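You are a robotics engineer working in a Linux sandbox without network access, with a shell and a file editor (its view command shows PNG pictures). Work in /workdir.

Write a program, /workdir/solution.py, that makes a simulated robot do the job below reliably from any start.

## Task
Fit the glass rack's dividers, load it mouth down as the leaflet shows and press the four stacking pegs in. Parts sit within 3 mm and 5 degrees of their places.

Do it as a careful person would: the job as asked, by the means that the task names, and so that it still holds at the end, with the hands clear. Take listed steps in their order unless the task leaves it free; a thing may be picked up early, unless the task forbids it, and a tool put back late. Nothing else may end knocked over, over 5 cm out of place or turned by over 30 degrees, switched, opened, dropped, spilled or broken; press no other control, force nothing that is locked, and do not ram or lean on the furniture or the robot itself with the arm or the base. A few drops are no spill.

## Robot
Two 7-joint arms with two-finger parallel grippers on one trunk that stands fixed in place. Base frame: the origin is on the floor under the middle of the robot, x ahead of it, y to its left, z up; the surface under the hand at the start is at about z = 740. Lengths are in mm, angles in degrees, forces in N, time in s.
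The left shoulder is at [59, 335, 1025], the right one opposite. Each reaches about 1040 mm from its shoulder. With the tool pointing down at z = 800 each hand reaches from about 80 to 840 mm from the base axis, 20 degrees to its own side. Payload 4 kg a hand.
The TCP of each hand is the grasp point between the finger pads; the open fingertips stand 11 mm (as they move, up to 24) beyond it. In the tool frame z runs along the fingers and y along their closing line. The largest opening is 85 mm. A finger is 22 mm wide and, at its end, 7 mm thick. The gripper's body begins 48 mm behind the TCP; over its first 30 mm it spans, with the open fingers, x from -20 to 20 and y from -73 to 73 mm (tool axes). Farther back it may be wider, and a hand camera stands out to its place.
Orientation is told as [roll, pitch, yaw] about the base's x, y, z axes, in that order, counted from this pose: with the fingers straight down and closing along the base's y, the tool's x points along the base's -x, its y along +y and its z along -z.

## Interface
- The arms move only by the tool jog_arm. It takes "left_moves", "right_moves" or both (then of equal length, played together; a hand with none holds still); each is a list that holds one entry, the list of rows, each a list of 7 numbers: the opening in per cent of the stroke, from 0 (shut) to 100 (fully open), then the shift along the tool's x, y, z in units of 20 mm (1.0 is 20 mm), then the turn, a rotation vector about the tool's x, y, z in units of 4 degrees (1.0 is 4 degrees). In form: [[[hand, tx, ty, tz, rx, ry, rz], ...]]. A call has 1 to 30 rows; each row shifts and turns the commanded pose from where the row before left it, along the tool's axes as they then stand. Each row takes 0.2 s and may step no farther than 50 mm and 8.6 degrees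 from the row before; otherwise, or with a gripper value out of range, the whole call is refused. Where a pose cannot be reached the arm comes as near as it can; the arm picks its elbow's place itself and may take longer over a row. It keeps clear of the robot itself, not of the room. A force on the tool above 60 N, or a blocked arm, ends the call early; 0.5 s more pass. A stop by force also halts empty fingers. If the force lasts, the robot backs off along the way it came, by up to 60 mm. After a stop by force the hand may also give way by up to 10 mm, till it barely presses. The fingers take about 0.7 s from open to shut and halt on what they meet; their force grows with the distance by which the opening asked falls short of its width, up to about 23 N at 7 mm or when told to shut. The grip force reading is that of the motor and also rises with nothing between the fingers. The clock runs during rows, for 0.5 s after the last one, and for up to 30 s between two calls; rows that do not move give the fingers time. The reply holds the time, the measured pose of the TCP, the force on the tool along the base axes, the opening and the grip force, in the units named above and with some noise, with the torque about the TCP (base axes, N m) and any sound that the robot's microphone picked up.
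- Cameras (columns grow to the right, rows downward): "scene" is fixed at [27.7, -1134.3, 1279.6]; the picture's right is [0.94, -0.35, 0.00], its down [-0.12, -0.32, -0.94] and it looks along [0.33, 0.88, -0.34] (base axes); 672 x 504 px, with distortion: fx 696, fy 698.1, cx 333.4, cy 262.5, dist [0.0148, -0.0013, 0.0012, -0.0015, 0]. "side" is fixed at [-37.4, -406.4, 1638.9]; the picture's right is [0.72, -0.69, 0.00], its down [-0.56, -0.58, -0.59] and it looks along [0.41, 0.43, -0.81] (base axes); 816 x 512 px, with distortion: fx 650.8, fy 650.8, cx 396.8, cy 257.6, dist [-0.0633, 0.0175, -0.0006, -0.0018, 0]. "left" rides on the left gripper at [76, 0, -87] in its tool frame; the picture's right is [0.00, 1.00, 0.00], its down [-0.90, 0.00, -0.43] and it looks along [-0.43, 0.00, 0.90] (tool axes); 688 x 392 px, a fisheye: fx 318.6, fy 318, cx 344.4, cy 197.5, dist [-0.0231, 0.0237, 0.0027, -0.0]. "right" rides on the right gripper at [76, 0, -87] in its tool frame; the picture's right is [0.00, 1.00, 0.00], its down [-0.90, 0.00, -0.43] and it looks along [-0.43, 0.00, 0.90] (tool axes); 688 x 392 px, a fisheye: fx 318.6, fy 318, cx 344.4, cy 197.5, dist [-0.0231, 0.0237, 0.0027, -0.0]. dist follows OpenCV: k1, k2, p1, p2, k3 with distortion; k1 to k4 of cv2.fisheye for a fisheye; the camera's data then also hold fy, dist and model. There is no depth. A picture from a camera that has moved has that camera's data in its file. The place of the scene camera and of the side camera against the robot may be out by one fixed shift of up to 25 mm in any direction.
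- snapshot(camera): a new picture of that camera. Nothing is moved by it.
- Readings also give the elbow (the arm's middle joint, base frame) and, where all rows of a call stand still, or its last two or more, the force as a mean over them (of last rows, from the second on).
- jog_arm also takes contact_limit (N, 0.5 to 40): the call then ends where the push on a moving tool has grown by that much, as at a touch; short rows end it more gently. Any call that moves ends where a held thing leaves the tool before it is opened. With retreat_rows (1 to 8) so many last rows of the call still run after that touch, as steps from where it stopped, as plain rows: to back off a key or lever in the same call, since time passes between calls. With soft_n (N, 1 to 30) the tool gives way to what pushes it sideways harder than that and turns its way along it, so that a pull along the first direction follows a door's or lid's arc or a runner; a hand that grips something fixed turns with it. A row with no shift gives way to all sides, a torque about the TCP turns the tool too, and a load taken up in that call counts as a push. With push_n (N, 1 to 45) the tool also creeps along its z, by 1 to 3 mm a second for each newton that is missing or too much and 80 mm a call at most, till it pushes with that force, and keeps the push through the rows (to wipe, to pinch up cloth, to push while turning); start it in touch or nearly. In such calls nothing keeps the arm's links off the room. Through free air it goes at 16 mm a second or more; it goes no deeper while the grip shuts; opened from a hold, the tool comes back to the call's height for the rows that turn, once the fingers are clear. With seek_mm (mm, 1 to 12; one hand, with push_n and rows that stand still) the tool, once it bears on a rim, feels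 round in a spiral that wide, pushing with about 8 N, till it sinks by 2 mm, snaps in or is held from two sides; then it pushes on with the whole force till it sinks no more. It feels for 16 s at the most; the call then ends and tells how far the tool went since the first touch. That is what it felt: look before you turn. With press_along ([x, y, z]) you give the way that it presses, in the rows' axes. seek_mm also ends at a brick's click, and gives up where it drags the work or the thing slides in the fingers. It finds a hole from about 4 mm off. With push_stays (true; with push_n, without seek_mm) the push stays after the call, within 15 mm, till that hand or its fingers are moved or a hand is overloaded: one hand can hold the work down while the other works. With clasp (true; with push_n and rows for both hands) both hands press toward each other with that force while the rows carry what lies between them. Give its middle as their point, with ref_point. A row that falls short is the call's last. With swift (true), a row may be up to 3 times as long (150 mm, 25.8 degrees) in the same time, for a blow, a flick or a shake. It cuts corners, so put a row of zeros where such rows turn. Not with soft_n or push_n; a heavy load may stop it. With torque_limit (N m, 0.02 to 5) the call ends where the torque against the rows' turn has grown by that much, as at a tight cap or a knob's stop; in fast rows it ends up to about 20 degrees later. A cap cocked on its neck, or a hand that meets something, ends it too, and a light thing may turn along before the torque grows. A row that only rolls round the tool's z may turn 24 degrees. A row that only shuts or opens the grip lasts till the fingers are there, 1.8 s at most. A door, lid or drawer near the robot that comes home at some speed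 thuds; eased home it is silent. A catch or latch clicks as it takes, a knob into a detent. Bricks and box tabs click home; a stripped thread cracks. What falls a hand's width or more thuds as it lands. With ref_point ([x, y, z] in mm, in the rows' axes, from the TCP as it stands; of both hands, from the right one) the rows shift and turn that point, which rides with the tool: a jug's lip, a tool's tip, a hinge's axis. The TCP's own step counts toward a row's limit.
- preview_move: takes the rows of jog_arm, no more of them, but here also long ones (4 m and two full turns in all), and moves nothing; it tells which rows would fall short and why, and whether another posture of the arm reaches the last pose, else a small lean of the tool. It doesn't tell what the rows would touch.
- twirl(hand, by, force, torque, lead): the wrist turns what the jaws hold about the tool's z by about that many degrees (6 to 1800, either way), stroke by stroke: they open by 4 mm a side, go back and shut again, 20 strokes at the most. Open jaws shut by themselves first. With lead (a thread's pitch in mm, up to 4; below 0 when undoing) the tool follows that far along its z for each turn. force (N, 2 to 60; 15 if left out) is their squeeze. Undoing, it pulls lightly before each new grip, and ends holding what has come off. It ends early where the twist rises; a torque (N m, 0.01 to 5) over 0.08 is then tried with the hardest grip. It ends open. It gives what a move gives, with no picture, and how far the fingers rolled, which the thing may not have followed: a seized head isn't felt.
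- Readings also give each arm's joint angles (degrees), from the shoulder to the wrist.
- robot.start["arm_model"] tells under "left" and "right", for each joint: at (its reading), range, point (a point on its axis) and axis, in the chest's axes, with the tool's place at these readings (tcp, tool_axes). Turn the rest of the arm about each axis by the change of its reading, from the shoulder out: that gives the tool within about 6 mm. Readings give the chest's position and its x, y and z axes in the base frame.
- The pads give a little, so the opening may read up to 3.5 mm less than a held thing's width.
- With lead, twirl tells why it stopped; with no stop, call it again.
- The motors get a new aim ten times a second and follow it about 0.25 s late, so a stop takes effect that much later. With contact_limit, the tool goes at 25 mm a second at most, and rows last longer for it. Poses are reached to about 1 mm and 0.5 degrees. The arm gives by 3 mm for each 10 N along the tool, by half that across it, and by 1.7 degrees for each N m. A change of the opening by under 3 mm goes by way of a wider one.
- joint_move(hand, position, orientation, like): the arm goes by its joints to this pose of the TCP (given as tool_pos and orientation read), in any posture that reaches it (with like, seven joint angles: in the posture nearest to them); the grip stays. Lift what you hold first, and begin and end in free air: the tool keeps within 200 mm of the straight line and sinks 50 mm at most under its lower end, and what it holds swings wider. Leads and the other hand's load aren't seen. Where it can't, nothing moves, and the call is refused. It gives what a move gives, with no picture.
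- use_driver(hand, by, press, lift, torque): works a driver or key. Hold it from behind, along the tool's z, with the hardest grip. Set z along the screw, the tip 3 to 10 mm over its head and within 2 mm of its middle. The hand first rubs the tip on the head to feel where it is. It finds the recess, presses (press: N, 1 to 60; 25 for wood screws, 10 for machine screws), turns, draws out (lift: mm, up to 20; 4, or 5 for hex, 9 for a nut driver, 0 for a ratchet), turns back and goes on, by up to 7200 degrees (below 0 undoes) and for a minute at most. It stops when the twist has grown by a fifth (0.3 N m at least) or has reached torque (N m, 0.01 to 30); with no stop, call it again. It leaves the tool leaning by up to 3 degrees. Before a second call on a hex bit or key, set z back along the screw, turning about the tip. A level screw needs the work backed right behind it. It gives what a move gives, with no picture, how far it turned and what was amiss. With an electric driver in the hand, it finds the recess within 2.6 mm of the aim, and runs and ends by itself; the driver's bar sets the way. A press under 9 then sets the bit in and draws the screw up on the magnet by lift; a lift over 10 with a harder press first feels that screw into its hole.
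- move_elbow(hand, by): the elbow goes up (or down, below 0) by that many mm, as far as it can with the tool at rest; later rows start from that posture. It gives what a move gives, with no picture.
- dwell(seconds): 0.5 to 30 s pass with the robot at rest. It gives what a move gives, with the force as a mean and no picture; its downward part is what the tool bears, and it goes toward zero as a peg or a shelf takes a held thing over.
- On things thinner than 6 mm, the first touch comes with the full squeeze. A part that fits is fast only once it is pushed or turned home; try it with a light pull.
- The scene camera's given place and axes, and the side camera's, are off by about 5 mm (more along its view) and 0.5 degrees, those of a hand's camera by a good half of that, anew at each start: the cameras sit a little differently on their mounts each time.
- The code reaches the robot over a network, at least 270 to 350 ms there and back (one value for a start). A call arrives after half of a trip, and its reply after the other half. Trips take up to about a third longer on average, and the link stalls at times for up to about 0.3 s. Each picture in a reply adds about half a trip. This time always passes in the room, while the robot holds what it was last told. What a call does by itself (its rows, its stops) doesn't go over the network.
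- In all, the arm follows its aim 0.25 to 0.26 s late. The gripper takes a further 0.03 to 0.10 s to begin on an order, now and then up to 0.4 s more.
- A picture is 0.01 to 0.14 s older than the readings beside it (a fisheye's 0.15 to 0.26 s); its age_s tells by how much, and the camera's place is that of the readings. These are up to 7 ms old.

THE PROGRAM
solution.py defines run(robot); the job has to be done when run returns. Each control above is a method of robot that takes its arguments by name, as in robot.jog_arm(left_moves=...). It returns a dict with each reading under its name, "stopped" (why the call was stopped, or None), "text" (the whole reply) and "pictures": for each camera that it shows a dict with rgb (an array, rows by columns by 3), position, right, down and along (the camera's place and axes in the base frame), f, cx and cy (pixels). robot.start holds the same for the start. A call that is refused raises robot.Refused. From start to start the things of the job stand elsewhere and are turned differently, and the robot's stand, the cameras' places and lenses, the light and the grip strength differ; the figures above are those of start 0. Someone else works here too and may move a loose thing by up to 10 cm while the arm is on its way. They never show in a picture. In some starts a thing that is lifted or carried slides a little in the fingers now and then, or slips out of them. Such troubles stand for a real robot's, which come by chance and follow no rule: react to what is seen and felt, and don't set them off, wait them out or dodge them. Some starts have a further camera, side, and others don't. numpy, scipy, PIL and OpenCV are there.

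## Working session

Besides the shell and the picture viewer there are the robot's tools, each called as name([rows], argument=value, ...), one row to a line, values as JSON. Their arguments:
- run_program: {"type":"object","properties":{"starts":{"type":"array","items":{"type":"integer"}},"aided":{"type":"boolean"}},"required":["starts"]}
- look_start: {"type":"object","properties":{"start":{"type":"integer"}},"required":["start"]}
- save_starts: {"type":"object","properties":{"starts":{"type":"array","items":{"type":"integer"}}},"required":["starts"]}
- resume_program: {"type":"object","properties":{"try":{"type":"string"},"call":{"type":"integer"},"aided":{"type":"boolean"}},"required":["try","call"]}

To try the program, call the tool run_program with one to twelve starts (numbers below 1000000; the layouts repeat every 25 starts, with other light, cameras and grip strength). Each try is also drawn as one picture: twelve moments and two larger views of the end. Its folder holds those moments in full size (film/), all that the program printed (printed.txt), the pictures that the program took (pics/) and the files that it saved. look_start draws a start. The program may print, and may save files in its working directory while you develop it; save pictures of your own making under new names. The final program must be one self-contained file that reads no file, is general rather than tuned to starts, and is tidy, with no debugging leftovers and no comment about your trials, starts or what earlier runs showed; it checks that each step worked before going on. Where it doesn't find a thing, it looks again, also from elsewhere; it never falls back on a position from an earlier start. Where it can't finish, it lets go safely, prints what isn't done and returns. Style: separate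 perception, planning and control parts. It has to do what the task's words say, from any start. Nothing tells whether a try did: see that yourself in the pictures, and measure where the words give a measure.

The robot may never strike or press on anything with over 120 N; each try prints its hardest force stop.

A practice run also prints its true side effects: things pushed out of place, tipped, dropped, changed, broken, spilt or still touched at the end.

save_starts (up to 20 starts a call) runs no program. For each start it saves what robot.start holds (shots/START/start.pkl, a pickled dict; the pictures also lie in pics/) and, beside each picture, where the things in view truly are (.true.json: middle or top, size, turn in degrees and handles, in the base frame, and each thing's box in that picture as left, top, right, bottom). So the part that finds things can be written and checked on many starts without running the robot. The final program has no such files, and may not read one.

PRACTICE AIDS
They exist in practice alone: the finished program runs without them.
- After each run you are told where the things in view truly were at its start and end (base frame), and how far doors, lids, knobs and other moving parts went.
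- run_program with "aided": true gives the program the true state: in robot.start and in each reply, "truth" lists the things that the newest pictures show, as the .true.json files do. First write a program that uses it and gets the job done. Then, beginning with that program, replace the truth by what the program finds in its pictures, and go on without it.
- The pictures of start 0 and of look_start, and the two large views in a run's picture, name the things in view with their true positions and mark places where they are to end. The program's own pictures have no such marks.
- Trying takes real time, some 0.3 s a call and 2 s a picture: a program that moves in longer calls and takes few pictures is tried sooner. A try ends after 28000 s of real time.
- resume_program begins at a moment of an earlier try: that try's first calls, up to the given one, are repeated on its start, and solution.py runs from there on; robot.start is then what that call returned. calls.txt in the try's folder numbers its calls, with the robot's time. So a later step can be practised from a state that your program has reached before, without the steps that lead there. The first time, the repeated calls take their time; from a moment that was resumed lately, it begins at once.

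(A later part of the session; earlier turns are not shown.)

```bash
cd /workdir; ls; wc -l src/*; cat dev/build.sh; ls runs | tail -15
```

```text
dev
pics
runs
shots
solution.py
src
start0
   316 src/00_head.py
   157 src/10_camera.py
   193 src/20_rack.py
   289 src/30_parts.py
    68 src/35_leaflet.py
   151 src/40_scene.py
   364 src/50_plan.py
   187 src/60_arm.py
   518 src/70_job.py
  2243 total
#!/bin/bash
# build.sh            -> clean solution ; build.sh debug [extra.py] -> with logging
cd /workdir
if [ "$1" = debug ]; then cat src/*.py dev/debug.py $2 > solution.py; else cat src/*.py > solution.py; fi
python3 -c "import ast;ast.parse(open('/workdir/solution.py').read())"
011_start3
011_start6
011_start8
012_start50
012_start51
012_start52
012_start53
012_start54
012_start55
012_start56
012_start57
012_start58
012_start59
012_start60
012_start61
```

```bash
cd /workdir; cat src/00_head.py src/40_scene.py
```

```text
"""Fit a glass rack's dividers, load its glasses mouth down and press its stacking pegs in.

Lengths are in mm and angles in degrees, in the robot's base frame unless a name says otherwise.
The file has four parts: what is known of the parts and the hand, perception, planning, control.
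"""
import itertools
from contextlib import suppress
from dataclasses import dataclass
from functools import cached_property, lru_cache

import cv2
import numpy as np
from scipy.optimize import least_squares
from scipy.spatial.transform import Rotation

# ======================================================================================
# The parts, the hand and small geometric helpers
# ======================================================================================

TABLE = 740.0
TRAY = 4.0
TRAY_RIM = 13.0
TRAY_HALF = (165.0, 135.0)
TRAY_SLOTS = (-40.0, 15.0, 70.0, 125.0)
CLIP_TOP = 25.0

# The rack's own frame: the origin is under its middle, x points away from the red tag, z up.
RACK_INNER = 97.7
RACK_OUTER = 104.2
RACK_FLOOR = 6.0
RACK_WALL = 60.1
RACK_TOP = 60.3
RACK_HALF = 118.2
POST = 108.0
POST_HOLE = 5.1
GUIDE = 33.0
CELL = 66.0
TAG_HALF = 40.0

DIVIDER_HALF = 96.5
DIVIDER_THICK = 3.2
DIVIDER_HEIGHT = 54.0
DIVIDER_CHAMFER = 2.8

# Outlines of the round parts as (height over the lower end, radius); glasses stand mouth down.
OUTLINE = {
    "clear": ((0.0, 26.1), (84.0, 21.0), (88.0, 19.0)),
    "green": ((0.0, 26.6), (78.2, 20.5), (82.3, 18.7)),
    "brass": ((0.0, 24.0), (72.5, 21.8), (76.0, 20.6)),
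    "peg": ((0.0, 3.6), (1.5, 4.8), (14.0, 4.8), (14.0, 9.5), (50.5, 9.5), (55.0, 6.3)),
}
PIN = 14.0

# The leaflet's page: x to the reader's right from its middle, y up its slope from the table.
PAGE_HALF = 210.0
PAGE_FOOT, PAGE_TOP = 8.0, 307.0
PAGE_SLOPE = 60.0
PAGE_PLAN = (100.2, 51.0)
PAGE_CELL = 19.3

GLASSES = ("clear", "green", "brass")
DIVIDERS = ("blue", "yellow")
COUNT = {"blue": 2, "yellow": 2, "clear": 3, "green": 3, "brass": 3, "peg": 4}
NAMES = {"blue": "blue divider", "yellow": "yellow divider", "clear": "tasting glass",
         "green": "green beaker", "brass": "brass measure", "peg": "stacking peg"}
HUES = {"peg": (10, 28), "brass": (36, 60), "yellow": (36, 60), "green": (125, 155), "blue": (210, 232), "clear": None}

EX, EY, EZ = np.eye(3)
TOOL_DOWN = np.diag([-1.0, 1.0, -1.0])
CAMERA_ON_TOOL = np.array([76.0, 0.0, -87.0])
STROKE = 85.0


def unit(v):
    v = np.asarray(v, float)
    return v / np.maximum(np.linalg.norm(v, axis=-1, keepdims=True), 1e-12)


def turn(axis, degrees):
    return Rotation.from_rotvec(unit(axis) * degrees, degrees=True).as_matrix()


def from_rotvec(degrees):
    return Rotation.from_rotvec(degrees, degrees=True).as_matrix()


def to_rotvec(matrix):
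    return Rotation.from_matrix(matrix).as_rotvec(degrees=True)


def wrap(degrees, period=360.0):
    return (degrees + period / 2) % period - period / 2


def heading(v):
    return float(np.degrees(np.arctan2(v[1], v[0])))


def angle_between(a, b):
    return float(np.degrees(np.arccos(np.clip(unit(a) @ unit(b), -1, 1))))


def tool_axes(yaw, lean=0.0):
    """The tool pointing down, turned by yaw; with lean its fingers tip away from its camera."""
    return turn(EZ, yaw) @ turn(EY, -lean) @ TOOL_DOWN


def axes_around(z):
    """Right-handed axes whose third one is z; where z leans, the second one is level."""
    z = unit(z)
    y = unit(np.cross(z, EZ if abs(z[2]) < 0.99 else EX))
    return np.column_stack([np.cross(y, z), y, z])


@dataclass
class Pose:
    p: np.ndarray
    R: np.ndarray

    def __matmul__(self, other):
        return Pose(self.p + self.R @ other.p, self.R @ other.R)

    def inverse(self):
        return Pose(-self.R.T @ self.p, self.R.T)

    def apply(self, points):
        return np.asarray(points, float) @ self.R.T + self.p

    def local(self, points):
        return (np.asarray(points, float) - self.p) @ self.R

    def shifted(self, by):
        return Pose(self.p + np.asarray(by, float), self.R)

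    @property
    def yaw(self):
        return heading(self.R[:, 0])


def level_pose(x, y, z, yaw):
    return Pose(np.array([x, y, z], float), turn(EZ, yaw))


@dataclass(eq=False)
class Part:
    """A divider, glass or peg. Its frame: the origin at its lower end, z up as it is to sit, x along a divider."""
    kind: str
    pose: Pose
    fit: float = 0.0

    @property
    def axis(self):
        return self.pose.R[:, 2]

    @property
    def height(self):
        return height_of(self.kind)

    @property
    def middle(self):
        return self.pose.apply([0, 0, self.height / 2])

    @property
    def tilt(self):
        return angle_between(self.axis, EZ)

    @property
    def block(self):
        return Block.spanning(self.pose, (-DIVIDER_HALF, DIVIDER_HALF), (-DIVIDER_THICK / 2, DIVIDER_THICK / 2),
                              (0, DIVIDER_HEIGHT))

    def surface(self):
        """Points spread over its skin."""
        if self.kind in DIVIDERS:
            return self.pose.apply(box_corners(np.linspace(-DIVIDER_HALF, DIVIDER_HALF, 25), (0,),
                                               np.linspace(0, DIVIDER_HEIGHT, 4)))
        heights = np.linspace(0, self.height, 7)
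        return self.pose.apply(np.vstack([circle(12) * radius_of(self.kind, h) + h * EZ for h in heights]))

    def distance(self, points):
        if self.kind in DIVIDERS:
            return self.block.distance(points)
        q = self.pose.local(points)
        beside = np.hypot(q[..., 0], q[..., 1]) - radius_of(self.kind, q[..., 2])
        beyond = np.abs(q[..., 2] - self.height / 2) - self.height / 2
        return np.hypot(np.maximum(beside, 0), np.maximum(beyond, 0)) + np.minimum(np.maximum(beside, beyond), 0)


@dataclass(eq=False)
class Block:
    pose: Pose
    half: np.ndarray

    @staticmethod
    def spanning(frame, *spans):
        return Block(Pose(frame.apply(np.mean(spans, axis=1)), frame.R), np.ptp(spans, axis=1) / 2)

    def distance(self, points):
        q = np.abs(self.pose.local(points)) - self.half
        return np.linalg.norm(np.maximum(q, 0), axis=-1) + np.minimum(q.max(axis=-1), 0)


@dataclass(eq=False)
class Leaflet:
    """The leaflet on its stand. Its frame: the origin under the middle of its foot, x away from the reader."""
    pose: Pose

    @property
    def page(self):
        slope = turn(EY, -PAGE_SLOPE) @ EX
        return self.pose @ Pose(np.zeros(3), np.column_stack([-EY, slope, np.cross(-EY, slope)]))

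    def distance(self, points):
        q, top = self.pose.local(points), PAGE_TOP * turn(EY, -PAGE_SLOPE) @ EX
        return np.maximum.reduce([self.page.local(points)[..., 2], np.abs(q[..., 1]) - PAGE_HALF, -q[..., 0],
                                  q[..., 0] - top[0] - 10, q[..., 2] - top[2]]) - 3


def rack_blocks(rack):
    post = (2 * POST - RACK_HALF, RACK_HALF)
    blocks = [Block.spanning(rack, (-RACK_INNER, RACK_INNER), (-RACK_INNER, RACK_INNER), (0, RACK_FLOOR))]
    for quarter in range(4):
        frame = rack @ level_pose(0, 0, 0, 90 * quarter)
        blocks += [Block.spanning(frame, (RACK_INNER, RACK_OUTER), (-POST, POST), (0, RACK_WALL)),
                   Block.spanning(frame, post, post, (0, RACK_TOP))]
    return blocks


def tray_blocks(tray, fitted):
    """A tray's rim; the dividers' tray is also fitted with clips for them and a row of sockets."""
    x, y = TRAY_HALF
    spans = [((side * x - 2 - 2 * side, side * x + 2 - 2 * side), (-y, y), (0, TRAY_RIM)) for side in (1, -1)]
    spans += [((-x, x), (side * y - 2 - 2 * side, side * y + 2 - 2 * side), (0, TRAY_RIM)) for side in (1, -1)]
    if fitted:
        spans += [((x - 4.5, x + 4.5), (y - 7, y + 7), (0, CLIP_TOP - 1)) for x in TRAY_SLOTS for y in (-70, 70)]
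        spans += [((-117.5, -102.5), (y - 7.5, y + 7.5), (0, 19)) for y in (-90, -30, 30, 90)]
    return [Block.spanning(tray, *span) for span in spans]


def clearance(obstacles, points, radii=0.0, enough=30.0):
    """The least gap between balls at these points and the obstacles, as far as it is under enough."""
    middle = (points.min(axis=0) + points.max(axis=0)) / 2
    extent = np.max(np.linalg.norm(points - middle, axis=1) + radii)
    for obstacle in obstacles:
        if obstacle.distance(middle) - extent < enough:
            enough = min(enough, float(np.min(obstacle.distance(points) - radii)))
    return enough


def height_of(kind):
    return DIVIDER_HEIGHT if kind in DIVIDERS else OUTLINE[kind][-1][0]


def radius_of(kind, height):
    return np.interp(height, *zip(*OUTLINE[kind]))


def circle(count):
    angles = np.arange(count) * 2 * np.pi / count
    return np.column_stack([np.cos(angles), np.sin(angles), 0 * angles])


def box_corners(xs, ys, zs):
    return np.array(list(itertools.product(xs, ys, zs)), float)


def finger_joint(opening):
    """Where a finger's inner joint stands in the tool's y and z at this opening."""
    y = opening / 2 + 7.5
    return y, -77.5 + np.sqrt(57.5 ** 2 - (y - 13.2) ** 2)


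def fingertip(opening):
    """How far the fingertips stand beyond the TCP at this opening."""
    return finger_joint(opening)[1] + 44.5


def finger_parts(opening):
    """The corners of the convex pieces of both fingers and the palm, in the tool's frame."""
    y, z = finger_joint(opening)
    gap = opening / 2
    swing = np.radians(38.4 - 45.8 * opening / STROKE)
    crank = 30.6 + 31.8 * np.cos(swing), -83.5 + 31.8 * np.sin(swing)

    def link(half, a, b, radius=6.0):
        return np.vstack([box_corners((-half, half), (c[0] - radius, c[0] + radius),
                                      (c[1] - radius, c[1] + radius)) for c in (a, b)])

    finger = [box_corners((-11, 11), (gap, gap + 7), (z + 7, z + 44.5)),
              np.vstack([box_corners((-8, 8), (gap + 7, gap + 13), (z + 37,)),
                         box_corners((-8, 8), (gap + 7, gap + 17), (z + 5,))]),
              link(13.5, (y, z), (y + 18, z - 6.5)),
              link(19.5, (13.2, -77.5), (y, z)),
              link(8.0, crank, (y + 18, z - 6.5))]
    palm = box_corners((-20, 20), (-42, 42), (-95, -68))
    return finger + [part * [1, -1, 1] for part in finger] + [palm]


def body_balls():
    """The hand behind its fingers, with its camera and wrist, as balls (x, y, z, radius) in the tool's frame."""
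    wrist = [(0, 0, z, 46) for z in np.arange(-125.0, -340, -25)]
    camera = [(x, y, -102, 21) for x in (45, 66, 86) for y in (-10, 10)]
    housing = [(45, y, -195, 32) for y in (-25, 0, 25)]
    return np.array(wrist + camera + housing, float)


@lru_cache(maxsize=None)
def hand_balls(opening):
    """The whole hand at this opening, as balls (x, y, z, radius) in the tool's frame."""
    shares = np.linspace(0, 1, 7)[:, None]
    points = np.vstack([a + shares * (b - a) for part in finger_parts(opening)
                        for a, b in itertools.combinations(part, 2)])
    points = points[np.argsort(-np.abs(points) @ (1, 1, 0), kind="stable")]
    cell = np.where(points[:, 2:] > -20, 3.0, 9.0)
    points = points[np.unique(np.hstack([np.floor(points / cell), cell]), axis=0, return_index=True)[1]]
    return np.vstack([np.column_stack([points, np.zeros(len(points))]), body_balls()])


# ---- What is known of the scene

SEARCH_ORDER = ("green", "brass", "blue", "yellow", "peg", "clear")


@dataclass(eq=False)
class Place:
    """Where a part belongs and, once it is there, how it truly sits; both in the rack's frame."""
    kind: str
    pose: Pose
    filled: Pose = None
    pressed: bool = False

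    def error(self, part):
        """How far a part is off the place: sideways and upward in mm, and its turn in degrees."""
        shift = part.middle - Part(self.kind, self.pose).middle
        twist = wrap(part.pose.yaw - self.pose.yaw, 180) if self.kind in DIVIDERS else 0.0
        return np.hypot(*shift[:2]), shift[2], np.hypot(part.tilt, twist)

    def holds(self, part):
        aside, up, turned = self.error(part)
        if self.kind == "peg":
            return self.pressed and part.fit > FAINT_FIT and aside < 3 and up < 4.5 and turned < 6
        return part.fit > FAINT_FIT and aside < 2.4 and up < 2.6 and turned < 3.5

    def stands_proud(self, part):
        aside, up, turned = self.error(part)
        return self.kind not in GLASSES and part.fit > FAINT_FIT and (up > 1 or self.kind == "peg") and aside < 4 and turned < 12


def rack_places(plan):
    """All places in the order of the leaflet's steps."""
    places = [Place("blue", level_pose(x, 0, RACK_FLOOR, 90)) for x in (GUIDE, -GUIDE)]
    places += [Place("yellow", level_pose(0, y, RACK_FLOOR, 0)) for y in (GUIDE, -GUIDE)]
    places += [Place(kind, level_pose(*cell, RACK_FLOOR, 0)) for kind in GLASSES for cell in plan if plan[cell] == kind]
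    return places + [Place("peg", level_pose(x, y, RACK_TOP - PIN, 0)) for x in (POST, -POST) for y in (POST, -POST)]


class Scene:
    """The rack, the leaflet and the parts, kept up to date from the pictures."""

    def __init__(self):
        self.rack = None
        self.leaflet = None
        self.trays = []
        self.fittings = []
        self.places = []
        self.loose = []
        self.mirages = []
        self.stands = []

    def seated(self, but=None):
        return [Part(place.kind, self.rack @ place.filled) for place in self.places if place.filled and place is not but]

    def things(self, but=None):
        return [part for part in self.loose if part is not but] + self.seated(but)

    def obstacles(self, but=None):
        return (self.things(but) + (rack_blocks(self.rack) if self.rack else [])
                + ([self.leaflet] if self.leaflet else []))

    def missing(self, kind):
        return COUNT[kind] - sum(part.kind == kind for part in self.things())

    def floor(self, points):
        """The height of the table, or of the tray or the rack's floor on it, under these points."""
        height = np.full(np.shape(points)[:-1], TABLE)
        for pose, half, thickness in [(tray, TRAY_HALF, TRAY) for tray in self.trays] + [(self.rack, RACK_INNER, RACK_FLOOR)]:
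            height = np.where(np.all(np.abs(pose.local(points)[..., :2]) < half, axis=-1), TABLE + thickness, height)
        return height

    def find_trays(self, views):
        """Finds the trays round the dividers and the glasses that are known; the blue dividers tell the way round."""
        feet = {kind: [part.pose.p for part in self.loose if part.kind == kind] for kind in COUNT}
        self.trays, self.fittings = [], []
        if feet["blue"] and feet["yellow"]:
            blue, yellow = (np.mean(feet[kind], axis=0) for kind in DIVIDERS)
            row = level_pose(*(blue + yellow)[:2] / 2, TABLE, heading(blue - yellow))
            self.trays.append(find_tray(views, [row @ level_pose(-np.mean(TRAY_SLOTS), 0, 0, 0)]))
            self.fittings += tray_blocks(self.trays[-1], fitted=True)
        if feet["green"] and feet["brass"]:
            x, y, _ = np.median(feet["green"] + feet["brass"], axis=0)
            yaw = self.trays[0].yaw if self.trays else 0
            self.trays.append(find_tray(views, [level_pose(x, y, TABLE, yaw + more) for more in (0, 90)]))
            self.fittings += tray_blocks(self.trays[-1], fitted=False)

    def over_rack(self, point, margin=0.0):
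        return np.abs(self.rack.local(point)[:2]).max() < RACK_OUTER + margin

    def follow_rack(self, views, hiding=()):
        """Finds the rack where it was, or else wherever it has been moved to; tells whether it did."""
        for reaches in ((3, 2, 2), (9, 6, 4, 2.5, 2)):
            rack, share = fit_rack(views, self.rack, self.things() + list(hiding), reaches)
            if share > RACK_FIT:
                self.rack = rack
                return True
        rack = search_known_rack(views, self.rack)
        carried = [Part(place.kind, rack @ place.filled) for place in self.places if place.filled]
        rack, share = fit_rack(views, rack, self.loose + carried + list(hiding), (9, 6, 4, 2.5, 2))
        if share > RACK_FIT:
            self.rack = rack
        return share > RACK_FIT

    def refit(self, views, part):
        return refit(views, part, self.floor, self.obstacles(but=part))

    def has_room(self, part):
        inner = part.middle + 0.6 * (part.surface() - part.middle)
        return (clearance(self.obstacles(), inner) > -1.0
                and all(kind != part.kind or np.linalg.norm(spot - part.middle) > 10 for kind, spot in self.mirages))

    def discover(self, views, kind, centre, reach):
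        """Adds the parts of this kind that the views show near the centre and that are still missing."""
        if self.missing(kind) <= 0:
            return
        taken = self.obstacles()
        found = find_standing(views, kind, centre, reach, self.floor, taken)
        if kind == "peg" or (kind in GLASSES and np.max(reach) < 260
                             and sum(p.fit > SURE_FIT and self.has_room(p) for p in found) < self.missing(kind)):
            found += find_lying(views, kind, centre, reach, self.floor, taken)
        for part in sorted(found, key=lambda p: -p.fit):
            if self.missing(kind) > 0 and self.has_room(part):
                part = self.refit(views, part)
                if part.fit > GOOD_FIT:
                    self.loose.append(part)

    def recheck(self, views, centre, reach):
        """Looks whether the loose parts near the centre are still there, and where those that aren't have gone."""
        for part in list(self.loose):
            if part.distance(centre) > reach or not in_sight(views, part, self.obstacles(but=part)):
                continue
            seen = self.refit(views, part)
            if seen.fit > GOOD_FIT:
                part.pose, part.fit = seen.pose, seen.fit
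            else:
                self.loose.remove(part)
        for kind in SEARCH_ORDER:
            self.discover(views, kind, centre, reach + 20)

    def measure(self, views, place):
        """The part that sits at a place as the views show it, in the rack's frame."""
        guess = Part(place.kind, self.rack @ (place.filled or place.pose))
        spread = (1, 1, 1.5, 0.3, 0.7, 0.7) if place.kind in DIVIDERS else (4, 4, 1, 0.7, 0.7, 0)
        if place.kind == "peg":
            spread = (0.7, 0.7, 4, 1.5, 1.5, 0)
        others = self.obstacles(but=place)
        part = max((fit_part(views, guess, spread, Pose(guess.middle, guess.pose.R), others, reaches)
                    for reaches in ((3, 2.5, 2), (10, 6, 4, 2.5, 2))), key=lambda p: p.fit)
        return Part(part.kind, self.rack.inverse() @ part.pose, part.fit)
```

```bash
cd /workdir; cat src/50_plan.py
```

```text
# ======================================================================================
# Planning
# ======================================================================================

SIDES = {"left": 1, "right": -1}
HIGH_HOVER, LOW_HOVER = 90.0, 42.0
ELBOW_SWINGS = np.radians([[20.0], [35.0], [50.0]])


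def hand_angles(side, R):
    """The tool's lean as a level rotation vector, and its yaw counted within what this arm's wrist turns through."""
    axis = np.cross(-EZ, R[:, 2])
    lean = unit(axis) * angle_between(-EZ, R[:, 2])
    middle = 135.0 * SIDES[side]
    return np.array([lean[0], lean[1], middle + wrap(heading(from_rotvec(-lean) @ R @ -EX) - middle)])


def path_through(side, waypoints, step, turn_step=8.4):
    """Poses along straight lines through the waypoints, no more than a step apart, each waypoint twice."""
    poses = []
    for a, b in zip(waypoints, waypoints[1:]):
        first, last = hand_angles(side, a.R), hand_angles(side, b.R)
        change = np.hypot(*(last - first)[:2]) + abs(last[2] - first[2])
        count = int(max(1, np.ceil(np.linalg.norm(b.p - a.p) / step), np.ceil(change / turn_step)))
        poses += poses[-1:]
        for share in np.arange(1, count + 1) / count:
            x, y, yaw = first + share * (last - first)
            poses.append(Pose(a.p + share * (b.p - a.p), from_rotvec([x, y, 0]) @ tool_axes(yaw)))
    return poses


def backed(tool, by):
    return tool.shifted(-by * tool.R[:, 2])


def raised(tool, by):
    return tool.shifted(by * EZ)


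def entry_height(kind):
    """How far over its seat a part is held while the cameras check it."""
    return PIN + 16 if kind == "peg" else DIVIDER_HEIGHT + 18


def grip_width(kind, in_hand):
    """How wide a part is between the fingers that hold it in this way."""
    if kind in DIVIDERS:
        return DIVIDER_THICK
    return height_of(kind) if abs(in_hand.R[1, 2]) > 0.7 else 19.0 if kind == "peg" else 45.0


def release_gap(kind):
    return 8.0 if kind in GLASSES else 11.0


def finger_floor(part):
    """How low the fingertips may go beside a part: clear of the trays' rims, unless it lies lower."""
    return TABLE + TRAY_RIM if part.tilt < 20 else min(part.surface()[:, 2].min() + 1.0, TABLE + TRAY_RIM)


def turns_of(kind):
    """The turns about its upright that leave a part looking the same."""
    return [level_pose(0, 0, 0, yaw) for yaw in range(0, 360, 180 if kind in DIVIDERS else 15)]


def grips_for(part):
    """Ways to hold a part, the best first: their cost, and the tool's pose in the part's frame."""
    kind, upright = part.kind, part.tilt < 20
    rows = []
    if kind in DIVIDERS:
        for lean, along in itertools.product((0, 15, -15, 30, -30), (-10, 0, 10, -17, 17, -52, 52, -66, 66, -80, 80)):
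            rows.append((abs(lean) + 0.3 * abs(along + 6), tool_axes(0, lean), [along, 0, 40], 12))
    else:
        height = 37 if kind == "peg" else 68 if upright else part.height - 20
        for lean, sign in itertools.product(range(0, 46, 15) if upright else range(30, 151, 15), (1, -1)):
            cos, sin = np.cos(np.radians(lean)), np.sin(np.radians(lean))
            past = (7.5 - 11 * abs(cos)) / sin if kind == "peg" and not upright else 12.0
            cost = lean if upright else 25 + 0.4 * min(abs(lean - 55), abs(lean - 100) + 10) + 20 * abs(cos) ** 6
            if lean or sign > 0:
                rows.append((cost, tool_axes(0, sign * lean), [0, 0, height - 0.5 * (12 - past) * cos], past))
    if kind == "peg" and not upright:
        for sign, (aside, past) in itertools.product((1, -1), ((0, 7.5), (2, 5.3), (-2, 5.3), (5.7, 5.3), (-5.7, 5.3))):
            rows.append((60 + abs(aside), turn(EX, sign * 90), [aside, 0, part.height / 2], past))
    grips = [(cost, Pose(np.array(point, float), R), past) for cost, R, point, past in rows]
    return [(cost, backed(grip, fingertip(grip_width(kind, grip.inverse())) - past))
            for cost, grip, past in sorted(grips, key=lambda row: row[0])]


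def skewed(part, by):
    """A part's pose once closing fingers have swung it round on the table by so many degrees."""
    return Pose(part.middle, turn(EZ, by)) @ part.pose.shifted(-part.middle)


@dataclass
class Fetch:
    """A plan to pick a part up: which hand holds it how, and where it could then go."""
    cost: float
    side: str
    part: Part
    grip: Pose
    skew: float
    opening: float
    end: Pose

    @property
    def tool(self):
        return skewed(self.part, self.skew) @ self.grip


class Planner:
    """Chooses grips, ways and viewpoints that are within reach and keep the hands clear of things."""

    def __init__(self, scene, start):
        self.scene = scene
        self.shoulder, self.bones = {}, {}
        chest = Pose(np.array(start["chest position"], float), np.array(start["chest axes"], float).T)
        for side in SIDES:
            model = start["arm_model"][side]
            shoulder, elbow, wrist = np.array(model["point"], float)[[1, 3, 5]]
            self.shoulder[side] = chest.apply(shoulder)
            self.bones[side] = np.linalg.norm([elbow - shoulder, wrist - elbow, model["tcp"] - wrist], axis=1)
        self.random = np.random.default_rng(0)
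        self.daring = 0.0

    def whim(self):
        """A random cost that makes plans differ after setbacks."""
        return self.daring * self.random.random()

    def spare(self, side, tool):
        """How far a pose is from the nearest of the arm's limits, in mm or thirds of a degree; the elbow may swing."""
        (upper, fore, hand), sign = self.bones[side], SIDES[side]
        arm = backed(tool, hand).p - self.shoulder[side]
        length = np.linalg.norm(arm)
        stretch = min(upper + fore - 8 - length, 0.4 * (length - 270))
        if stretch < 0:
            return stretch
        along, ahead = arm / length, (upper ** 2 - fore ** 2 + length ** 2) / (2 * length)
        up = unit(EZ - along[2] * along)
        swings = np.cos(ELBOW_SWINGS) * up + sign * np.sin(ELBOW_SWINGS) * np.cross(up, along)
        forearm = unit(arm - ahead * along - np.sqrt(upper ** 2 - ahead ** 2) * swings) @ tool.R
        bend = np.degrees(np.arccos(forearm[:, 2]))
        yaw = sign * hand_angles(side, tool.R)[2]
        roll = yaw + wrap(sign * np.degrees(np.arctan2(-forearm[:, 1], -forearm[:, 0])) - yaw)
        lift = np.degrees(np.arcsin(along[2]) + np.arccos(ahead / upper))
        wrist = np.minimum.reduce([112 - bend, 0.5 * (bend - 8), roll - 3, 357 - roll]).max()
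        return min(stretch, 3 * min(wrist, 92 - lift, yaw + 42, 305 - yaw))

    def strain(self, side, *tools):
        """0 where the arm reaches all these poses at ease, more near its limits, infinite beyond them."""
        spare = min(self.spare(side, tool) for tool in tools)
        return np.inf if spare < 0 else max(0.0, 0.4 * (36 - spare))

    @staticmethod
    def room(tools, opening, obstacles, floor=TABLE + TRAY_RIM):
        """The hand's least clearance in these poses; its fingertips may go down to the floor."""
        balls = hand_balls(round(opening))
        lowest = np.where(balls[:, 2] > -15, floor, TABLE + TRAY_RIM + 4) + balls[:, 3]
        least = 10.0
        for tool in tools:
            points = tool.apply(balls[:, :3])
            if (points[:, 2] < lowest).any():
                return -1.0
            for group in (balls[:, 2] > -60, balls[:, 2] <= -60):
                least = clearance(obstacles, points[group], balls[group, 3], least)
            if least < 0:
                break
        return least

    def pick_room(self, part, tool, opening, but=None):
        """The least clearance while the hand comes down on a part, closes on it and lifts it."""
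        obstacles, floor = self.scene.obstacles(but or part) + self.scene.fittings, finger_floor(part)
        width = grip_width(part.kind, tool.inverse() @ part.pose)
        least = self.room([backed(tool, by) for by in (0, 20, LOW_HOVER, HIGH_HOVER)], opening, obstacles, floor)
        for closing, lifts in (((opening + width) / 2, (0,)), (width, (0, 20, LOW_HOVER, HIGH_HOVER))):
            if least > 0:
                least = min(least, self.room([raised(tool, by) for by in lifts], closing, obstacles, floor - 0.5))
        return least

    def best_few(self, options, room_of, count=3):
        """Of (cost, *rest) options the few cheapest, a lack of room counted in; those without room are left out."""
        kept = []
        for cost, *rest in sorted((option for option in options if np.isfinite(option[0])), key=lambda o: o[0]):
            if len(kept) >= count and cost > kept[count - 1][0]:
                break
            room = room_of(*rest)
            if room > 1.0:
                kept = sorted(kept + [(cost + 60 / room - 6, *rest)], key=lambda option: option[0])
        return kept[:count]

    def turn_cost(self, side, a, b):
        return 0.06 * np.abs(hand_angles(side, a.R) - hand_angles(side, b.R)).sum() + self.whim()

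    def seats(self, side, kind, in_hand, targets, coming_from, but=None):
        """Ways to set a held part at one of the targets: cost, the target's index and the part's pose there."""
        options, rise = [], entry_height(kind)
        for index, target in enumerate(targets):
            near_first = 0.03 * (500 - np.linalg.norm(target.p[:2] - self.shoulder[side][:2]))
            for spin in turns_of(kind):
                tool = target @ spin @ in_hand.inverse()
                if tool.R[2, 2] > 0.05 or abs(tool.R[2, 1]) > 0.3:
                    continue
                cost = self.strain(side, tool, raised(tool, rise + 25)) + self.turn_cost(side, coming_from, tool)
                options.append((cost + near_first + 0.03 * SIDES[side] * target.p[1], index, target @ spin))
        obstacles = self.scene.obstacles(but) + self.scene.fittings

        def room_of(_, seat):
            tool = seat @ in_hand.inverse()
            sweep = [raised(tool, by) for by in (0, 20, rise, HIGH_HOVER)]
            return self.room(sweep, grip_width(kind, in_hand) + release_gap(kind), obstacles, finger_floor(Part(kind, seat)))

        return self.best_few(options, room_of)

    def picks(self, side, part, grip, now, but):
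        """Ways to come down on a part with this grip: cost, the grip as turned round the part, skew and opening."""
        options, width = [], grip_width(part.kind, grip.inverse())
        skews = (0, 15, -15, 30, -30) if part.kind == "peg" and part.tilt >= 20 else (0,)
        for skew in skews[:3] if width > 50 else skews:
            pose, span = skewed(part, skew), width + 0.6 * abs(skew)
            for held in (spin @ grip for spin in turns_of(part.kind)):
                tool = pose @ held
                if tool.R[2, 2] < -0.45 and (part.tilt < 20 or abs(tool.R[2, 1]) < 0.3):
                    cost = self.strain(side, tool, backed(tool, HIGH_HOVER), raised(tool, HIGH_HOVER))
                    cost += 0.8 * abs(skew) + self.turn_cost(side, now, tool)
                    options += [(cost + extra, held, skew, span + gap) for extra, gap in ((0, 21), (4, 11), (12, 6))]

        def room_of(held, skew, opening):
            return self.pick_room(part, skewed(part, skew) @ held, opening, but)

        return self.best_few(options, room_of, 2)

    def fetches(self, part, targets, hands, but=None, enough=6):
        """Plans to pick a part up such that it can be set at one of the targets, the best first."""
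        plans = []
        for (grip_cost, grip), side in itertools.product(grips_for(part), SIDES):
            if len(plans) >= enough and (enough == 1 or grip_cost > plans[enough - 1].cost):
                break
            picks = self.picks(side, part, grip, hands[side], but)
            if not picks:
                continue
            across = 0.2 * max(0.0, -SIDES[side] * (part.middle[1] - self.scene.rack.p[1]))
            ends = self.seats(side, part.kind, grip.inverse(), targets, part.pose @ picks[0][1], but or part)
            plans += [Fetch(grip_cost + across + cost + end_cost, side, part, *pick, seat @ grip)
                      for (cost, *pick), (end_cost, _, seat) in itertools.product(picks, ends[:2])]
            plans.sort(key=lambda plan: plan.cost)
        return plans

    def route(self, side, start, goal, opening, load=None, others=(), but=None):
        """Waypoints that lead up, across and down to the goal by a short, safe way; None if there are none."""
        balls = np.vstack([hand_balls(round(opening))[::5], body_balls()])
        if load is not None:
            balls = np.vstack([balls, np.column_stack([load, np.zeros(len(load))])])
        tall = list(others) + ([self.scene.leaflet] if self.scene.leaflet else [])
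        low = [obstacle for obstacle in self.scene.obstacles(but) if obstacle is not self.scene.leaflet]

        def gaps(*tools):
            """The room beyond the safe margins: beside the tall things, and over the table and the low ones."""
            points = np.vstack([tool.apply(balls[:, :3]) for tool in tools])
            radii = np.tile(balls[:, 3], len(tools))
            over, under = np.min(points[:, 2] - radii) - TABLE - CLIP_TOP - 12, points[:, 2] - radii < TABLE + 190
            if over > 0 and under.any():
                over = clearance(low, points[under], radii[under], 15) - 14
            return clearance(tall, points, radii, 12) - 8, over

        def column(end, tight):
            free = []
            for tool in (raised(end, by) for by in np.arange(0, 300, 10)):
                beside, over = gaps(tool)
                if beside < tight or self.spare(side, tool) < min(0, self.spare(side, end) - 8):
                    break
                free += [tool] * bool(over > 0)
            return free[:1] + free[1:14:3]

        def free(a, b):
            if (id(a), id(b)) not in tried:
                tools = [a] + path_through(side, [a, b], 15.0)
                beside, over = gaps(*tools)
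                leaving, arriving = any(a is tool for tool in exits), any(b is tool for tool in entries)
                tried[id(a), id(b)] = (over > -1 and beside >= min(tight_start * leaving, tight_goal * arriving)
                                       and min(self.spare(side, tool) for tool in tools[::3]) >= least_spare)
            return tried[id(a), id(b)]

        def length(way):
            points = np.array([tool.p for tool in (start, *way, goal)])
            return np.linalg.norm(np.diff(points, axis=0), axis=1).sum() + 0.5 * points[:, 2].max() + 15 * len(way)

        tight_start, tight_goal = min(0, gaps(start)[0] - 1), np.clip(gaps(goal)[0] - 1, -8, 0)
        least_spare = min(0, self.spare(side, start) - 8)
        exits, entries, tried = column(start, tight_start), column(goal, tight_goal), {}
        if not exits or not entries:
            return None
        detours = [()] + [(via,) for via in self.vias(side, exits[0], entries[0]) if min(gaps(via)) > 0]
        for way in sorted(((a, *detour, b) for a in exits for b in entries for detour in detours), key=length):
            if all(free(a, b) for a, b in zip(way, way[1:])):
                return [*way, goal]
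        return None

    def vias(self, side, a, b):
        """Poses by way of which the hand might get from one pose to another."""
        yaw = (hand_angles(side, a.R)[2] + hand_angles(side, b.R)[2]) / 2
        spots = [point + shift for point in (a.p, (a.p + b.p) / 2, b.p)
                 for shift in (0, -130 * EX, 130 * SIDES[side] * EY, 130 * (SIDES[side] * EY - EX))]
        poses = [Pose(np.array([*spot[:2], z]), R) for spot in spots for R in (a.R, b.R, tool_axes(yaw))
                 for z in (max(a.p[2], b.p[2]), max(min(a.p[2], b.p[2]) + 80, TABLE + 230))]
        return [pose for pose in poses if self.spare(side, pose) > 0]

    def viewpoints(self, side, point, now, distance=300.0):
        """Poses from which a hand's camera looks down on a point, the best first."""
        options = []
        for yaw, lean in itertools.product(range(0, 360, 30), (0, 15, -15, -30, 30)):
            R = tool_axes(yaw, lean)
            sight = R @ turn(EY, -14) @ EZ
            tool = Pose(point - distance * sight - R @ CAMERA_ON_TOOL, R)
            options.append((self.strain(side, tool) + self.turn_cost(side, now, tool) + 0.3 * abs(lean + 5), tool))
        obstacles = self.scene.obstacles()
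        return [tool for _, tool in self.best_few(options, lambda tool: self.room([tool], STROKE, obstacles))]

    def lookouts(self, side, part, now, avoid):
        """Poses from which the idle hand's camera sees a part over the rack from aside, the best first."""
        options, sign = [], SIDES[side]
        glance = turn(EY, -12) @ turn(EX, 14 * sign)
        for swing, distance, roll in itertools.product(range(-40, 61, 10), (330, 370, 420), (0, 25, 50)):
            away = turn(EZ, sign * (90 + swing)) @ EX
            sight = from_rotvec(42 * np.cross(EZ, away)) @ tool_axes(sign * swing) @ glance
            R = sight @ turn(EZ, -sign * roll) @ glance.T
            tool = Pose(part.middle - distance * sight[:, 2] - R @ CAMERA_ON_TOOL, R)
            edge_on = abs(unit(sight[:, 2] * [1, 1, 0]) @ part.pose.R[:, 0]) if part.kind in DIVIDERS else 0
            cost = 0.1 * (distance - 330) + 0.05 * (abs(swing) + roll) + 40 * edge_on ** 6
            options.append((self.strain(side, tool) + cost + 0.03 * np.linalg.norm(tool.p - now.p) + self.whim(), tool))
        obstacles = self.scene.obstacles() + list(avoid)
        return [tool for _, tool in self.best_few(options, lambda tool: self.room([tool], STROKE, obstacles) - 5, 4)]

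    def pushes(self, part, point):
        """Sides and poses in which shut fingertips touch this point on a part's top, the best first."""
        options = []
        for side, yaw, lean in itertools.product(SIDES, range(0, 360, 15), (0, 15, -15)):
            tool = backed(Pose(point, tool_axes(part.pose.yaw + yaw, lean)), fingertip(0))
            across = 30 * abs(tool.R[:, 0] @ part.pose.R[:, 0]) if part.kind in DIVIDERS else 0
            options.append((self.strain(side, tool, raised(tool, HIGH_HOVER)) + abs(lean) + across
                            + self.turn_cost(side, Pose(point, TOOL_DOWN), tool), side, tool))
        obstacles = [obstacle for obstacle in self.scene.obstacles() if obstacle.distance(point) > 8]
        found = self.best_few(options, lambda _, tool: self.room([raised(tool, by) for by in (-3, 30)], 0, obstacles), 6)
        return [option[1:] for option in found]

    def stopovers(self, part, targets, hands):
        """Poses on free, level spots at which a part can be put down so as to get a better grip on it."""
        kind, others = part.kind, self.scene.obstacles(but=part) + self.scene.fittings
        spots = [spot for spot in self.scene.stands if clearance(others, np.array([spot + 15 * EZ]), enough=60) > 44]
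        spots.sort(key=lambda spot: np.linalg.norm(spot - part.middle) + 2 * abs(spot[0] - 500) + 5 * self.whim())
        low, high = (radius_of(kind, h) for h in (0.3 * part.height, 0.9 * part.height)) if kind not in DIVIDERS else (0, 0)
        poses = []
        for spot in spots[:3]:
            upright = [Pose(spot, np.eye(3))]
            if kind != "peg" or part.tilt < 20:
                poses += upright
            if kind not in DIVIDERS and part.tilt >= 20 and targets:
                for yaw in (180, 120, 240, 60, 300):
                    axis = unit(turn(EZ, yaw) @ EX * 0.6 * part.height + (high - low) * EZ)
                    middle = spot + radius_of(kind, part.height / 2) * EZ
                    lying = Part(kind, Pose(middle - axis * part.height / 2, axes_around(axis)))
                    if self.fetches(lying, targets if kind == "peg" else upright, hands, but=part, enough=1):
                        poses.append(lying.pose)
        return poses
```

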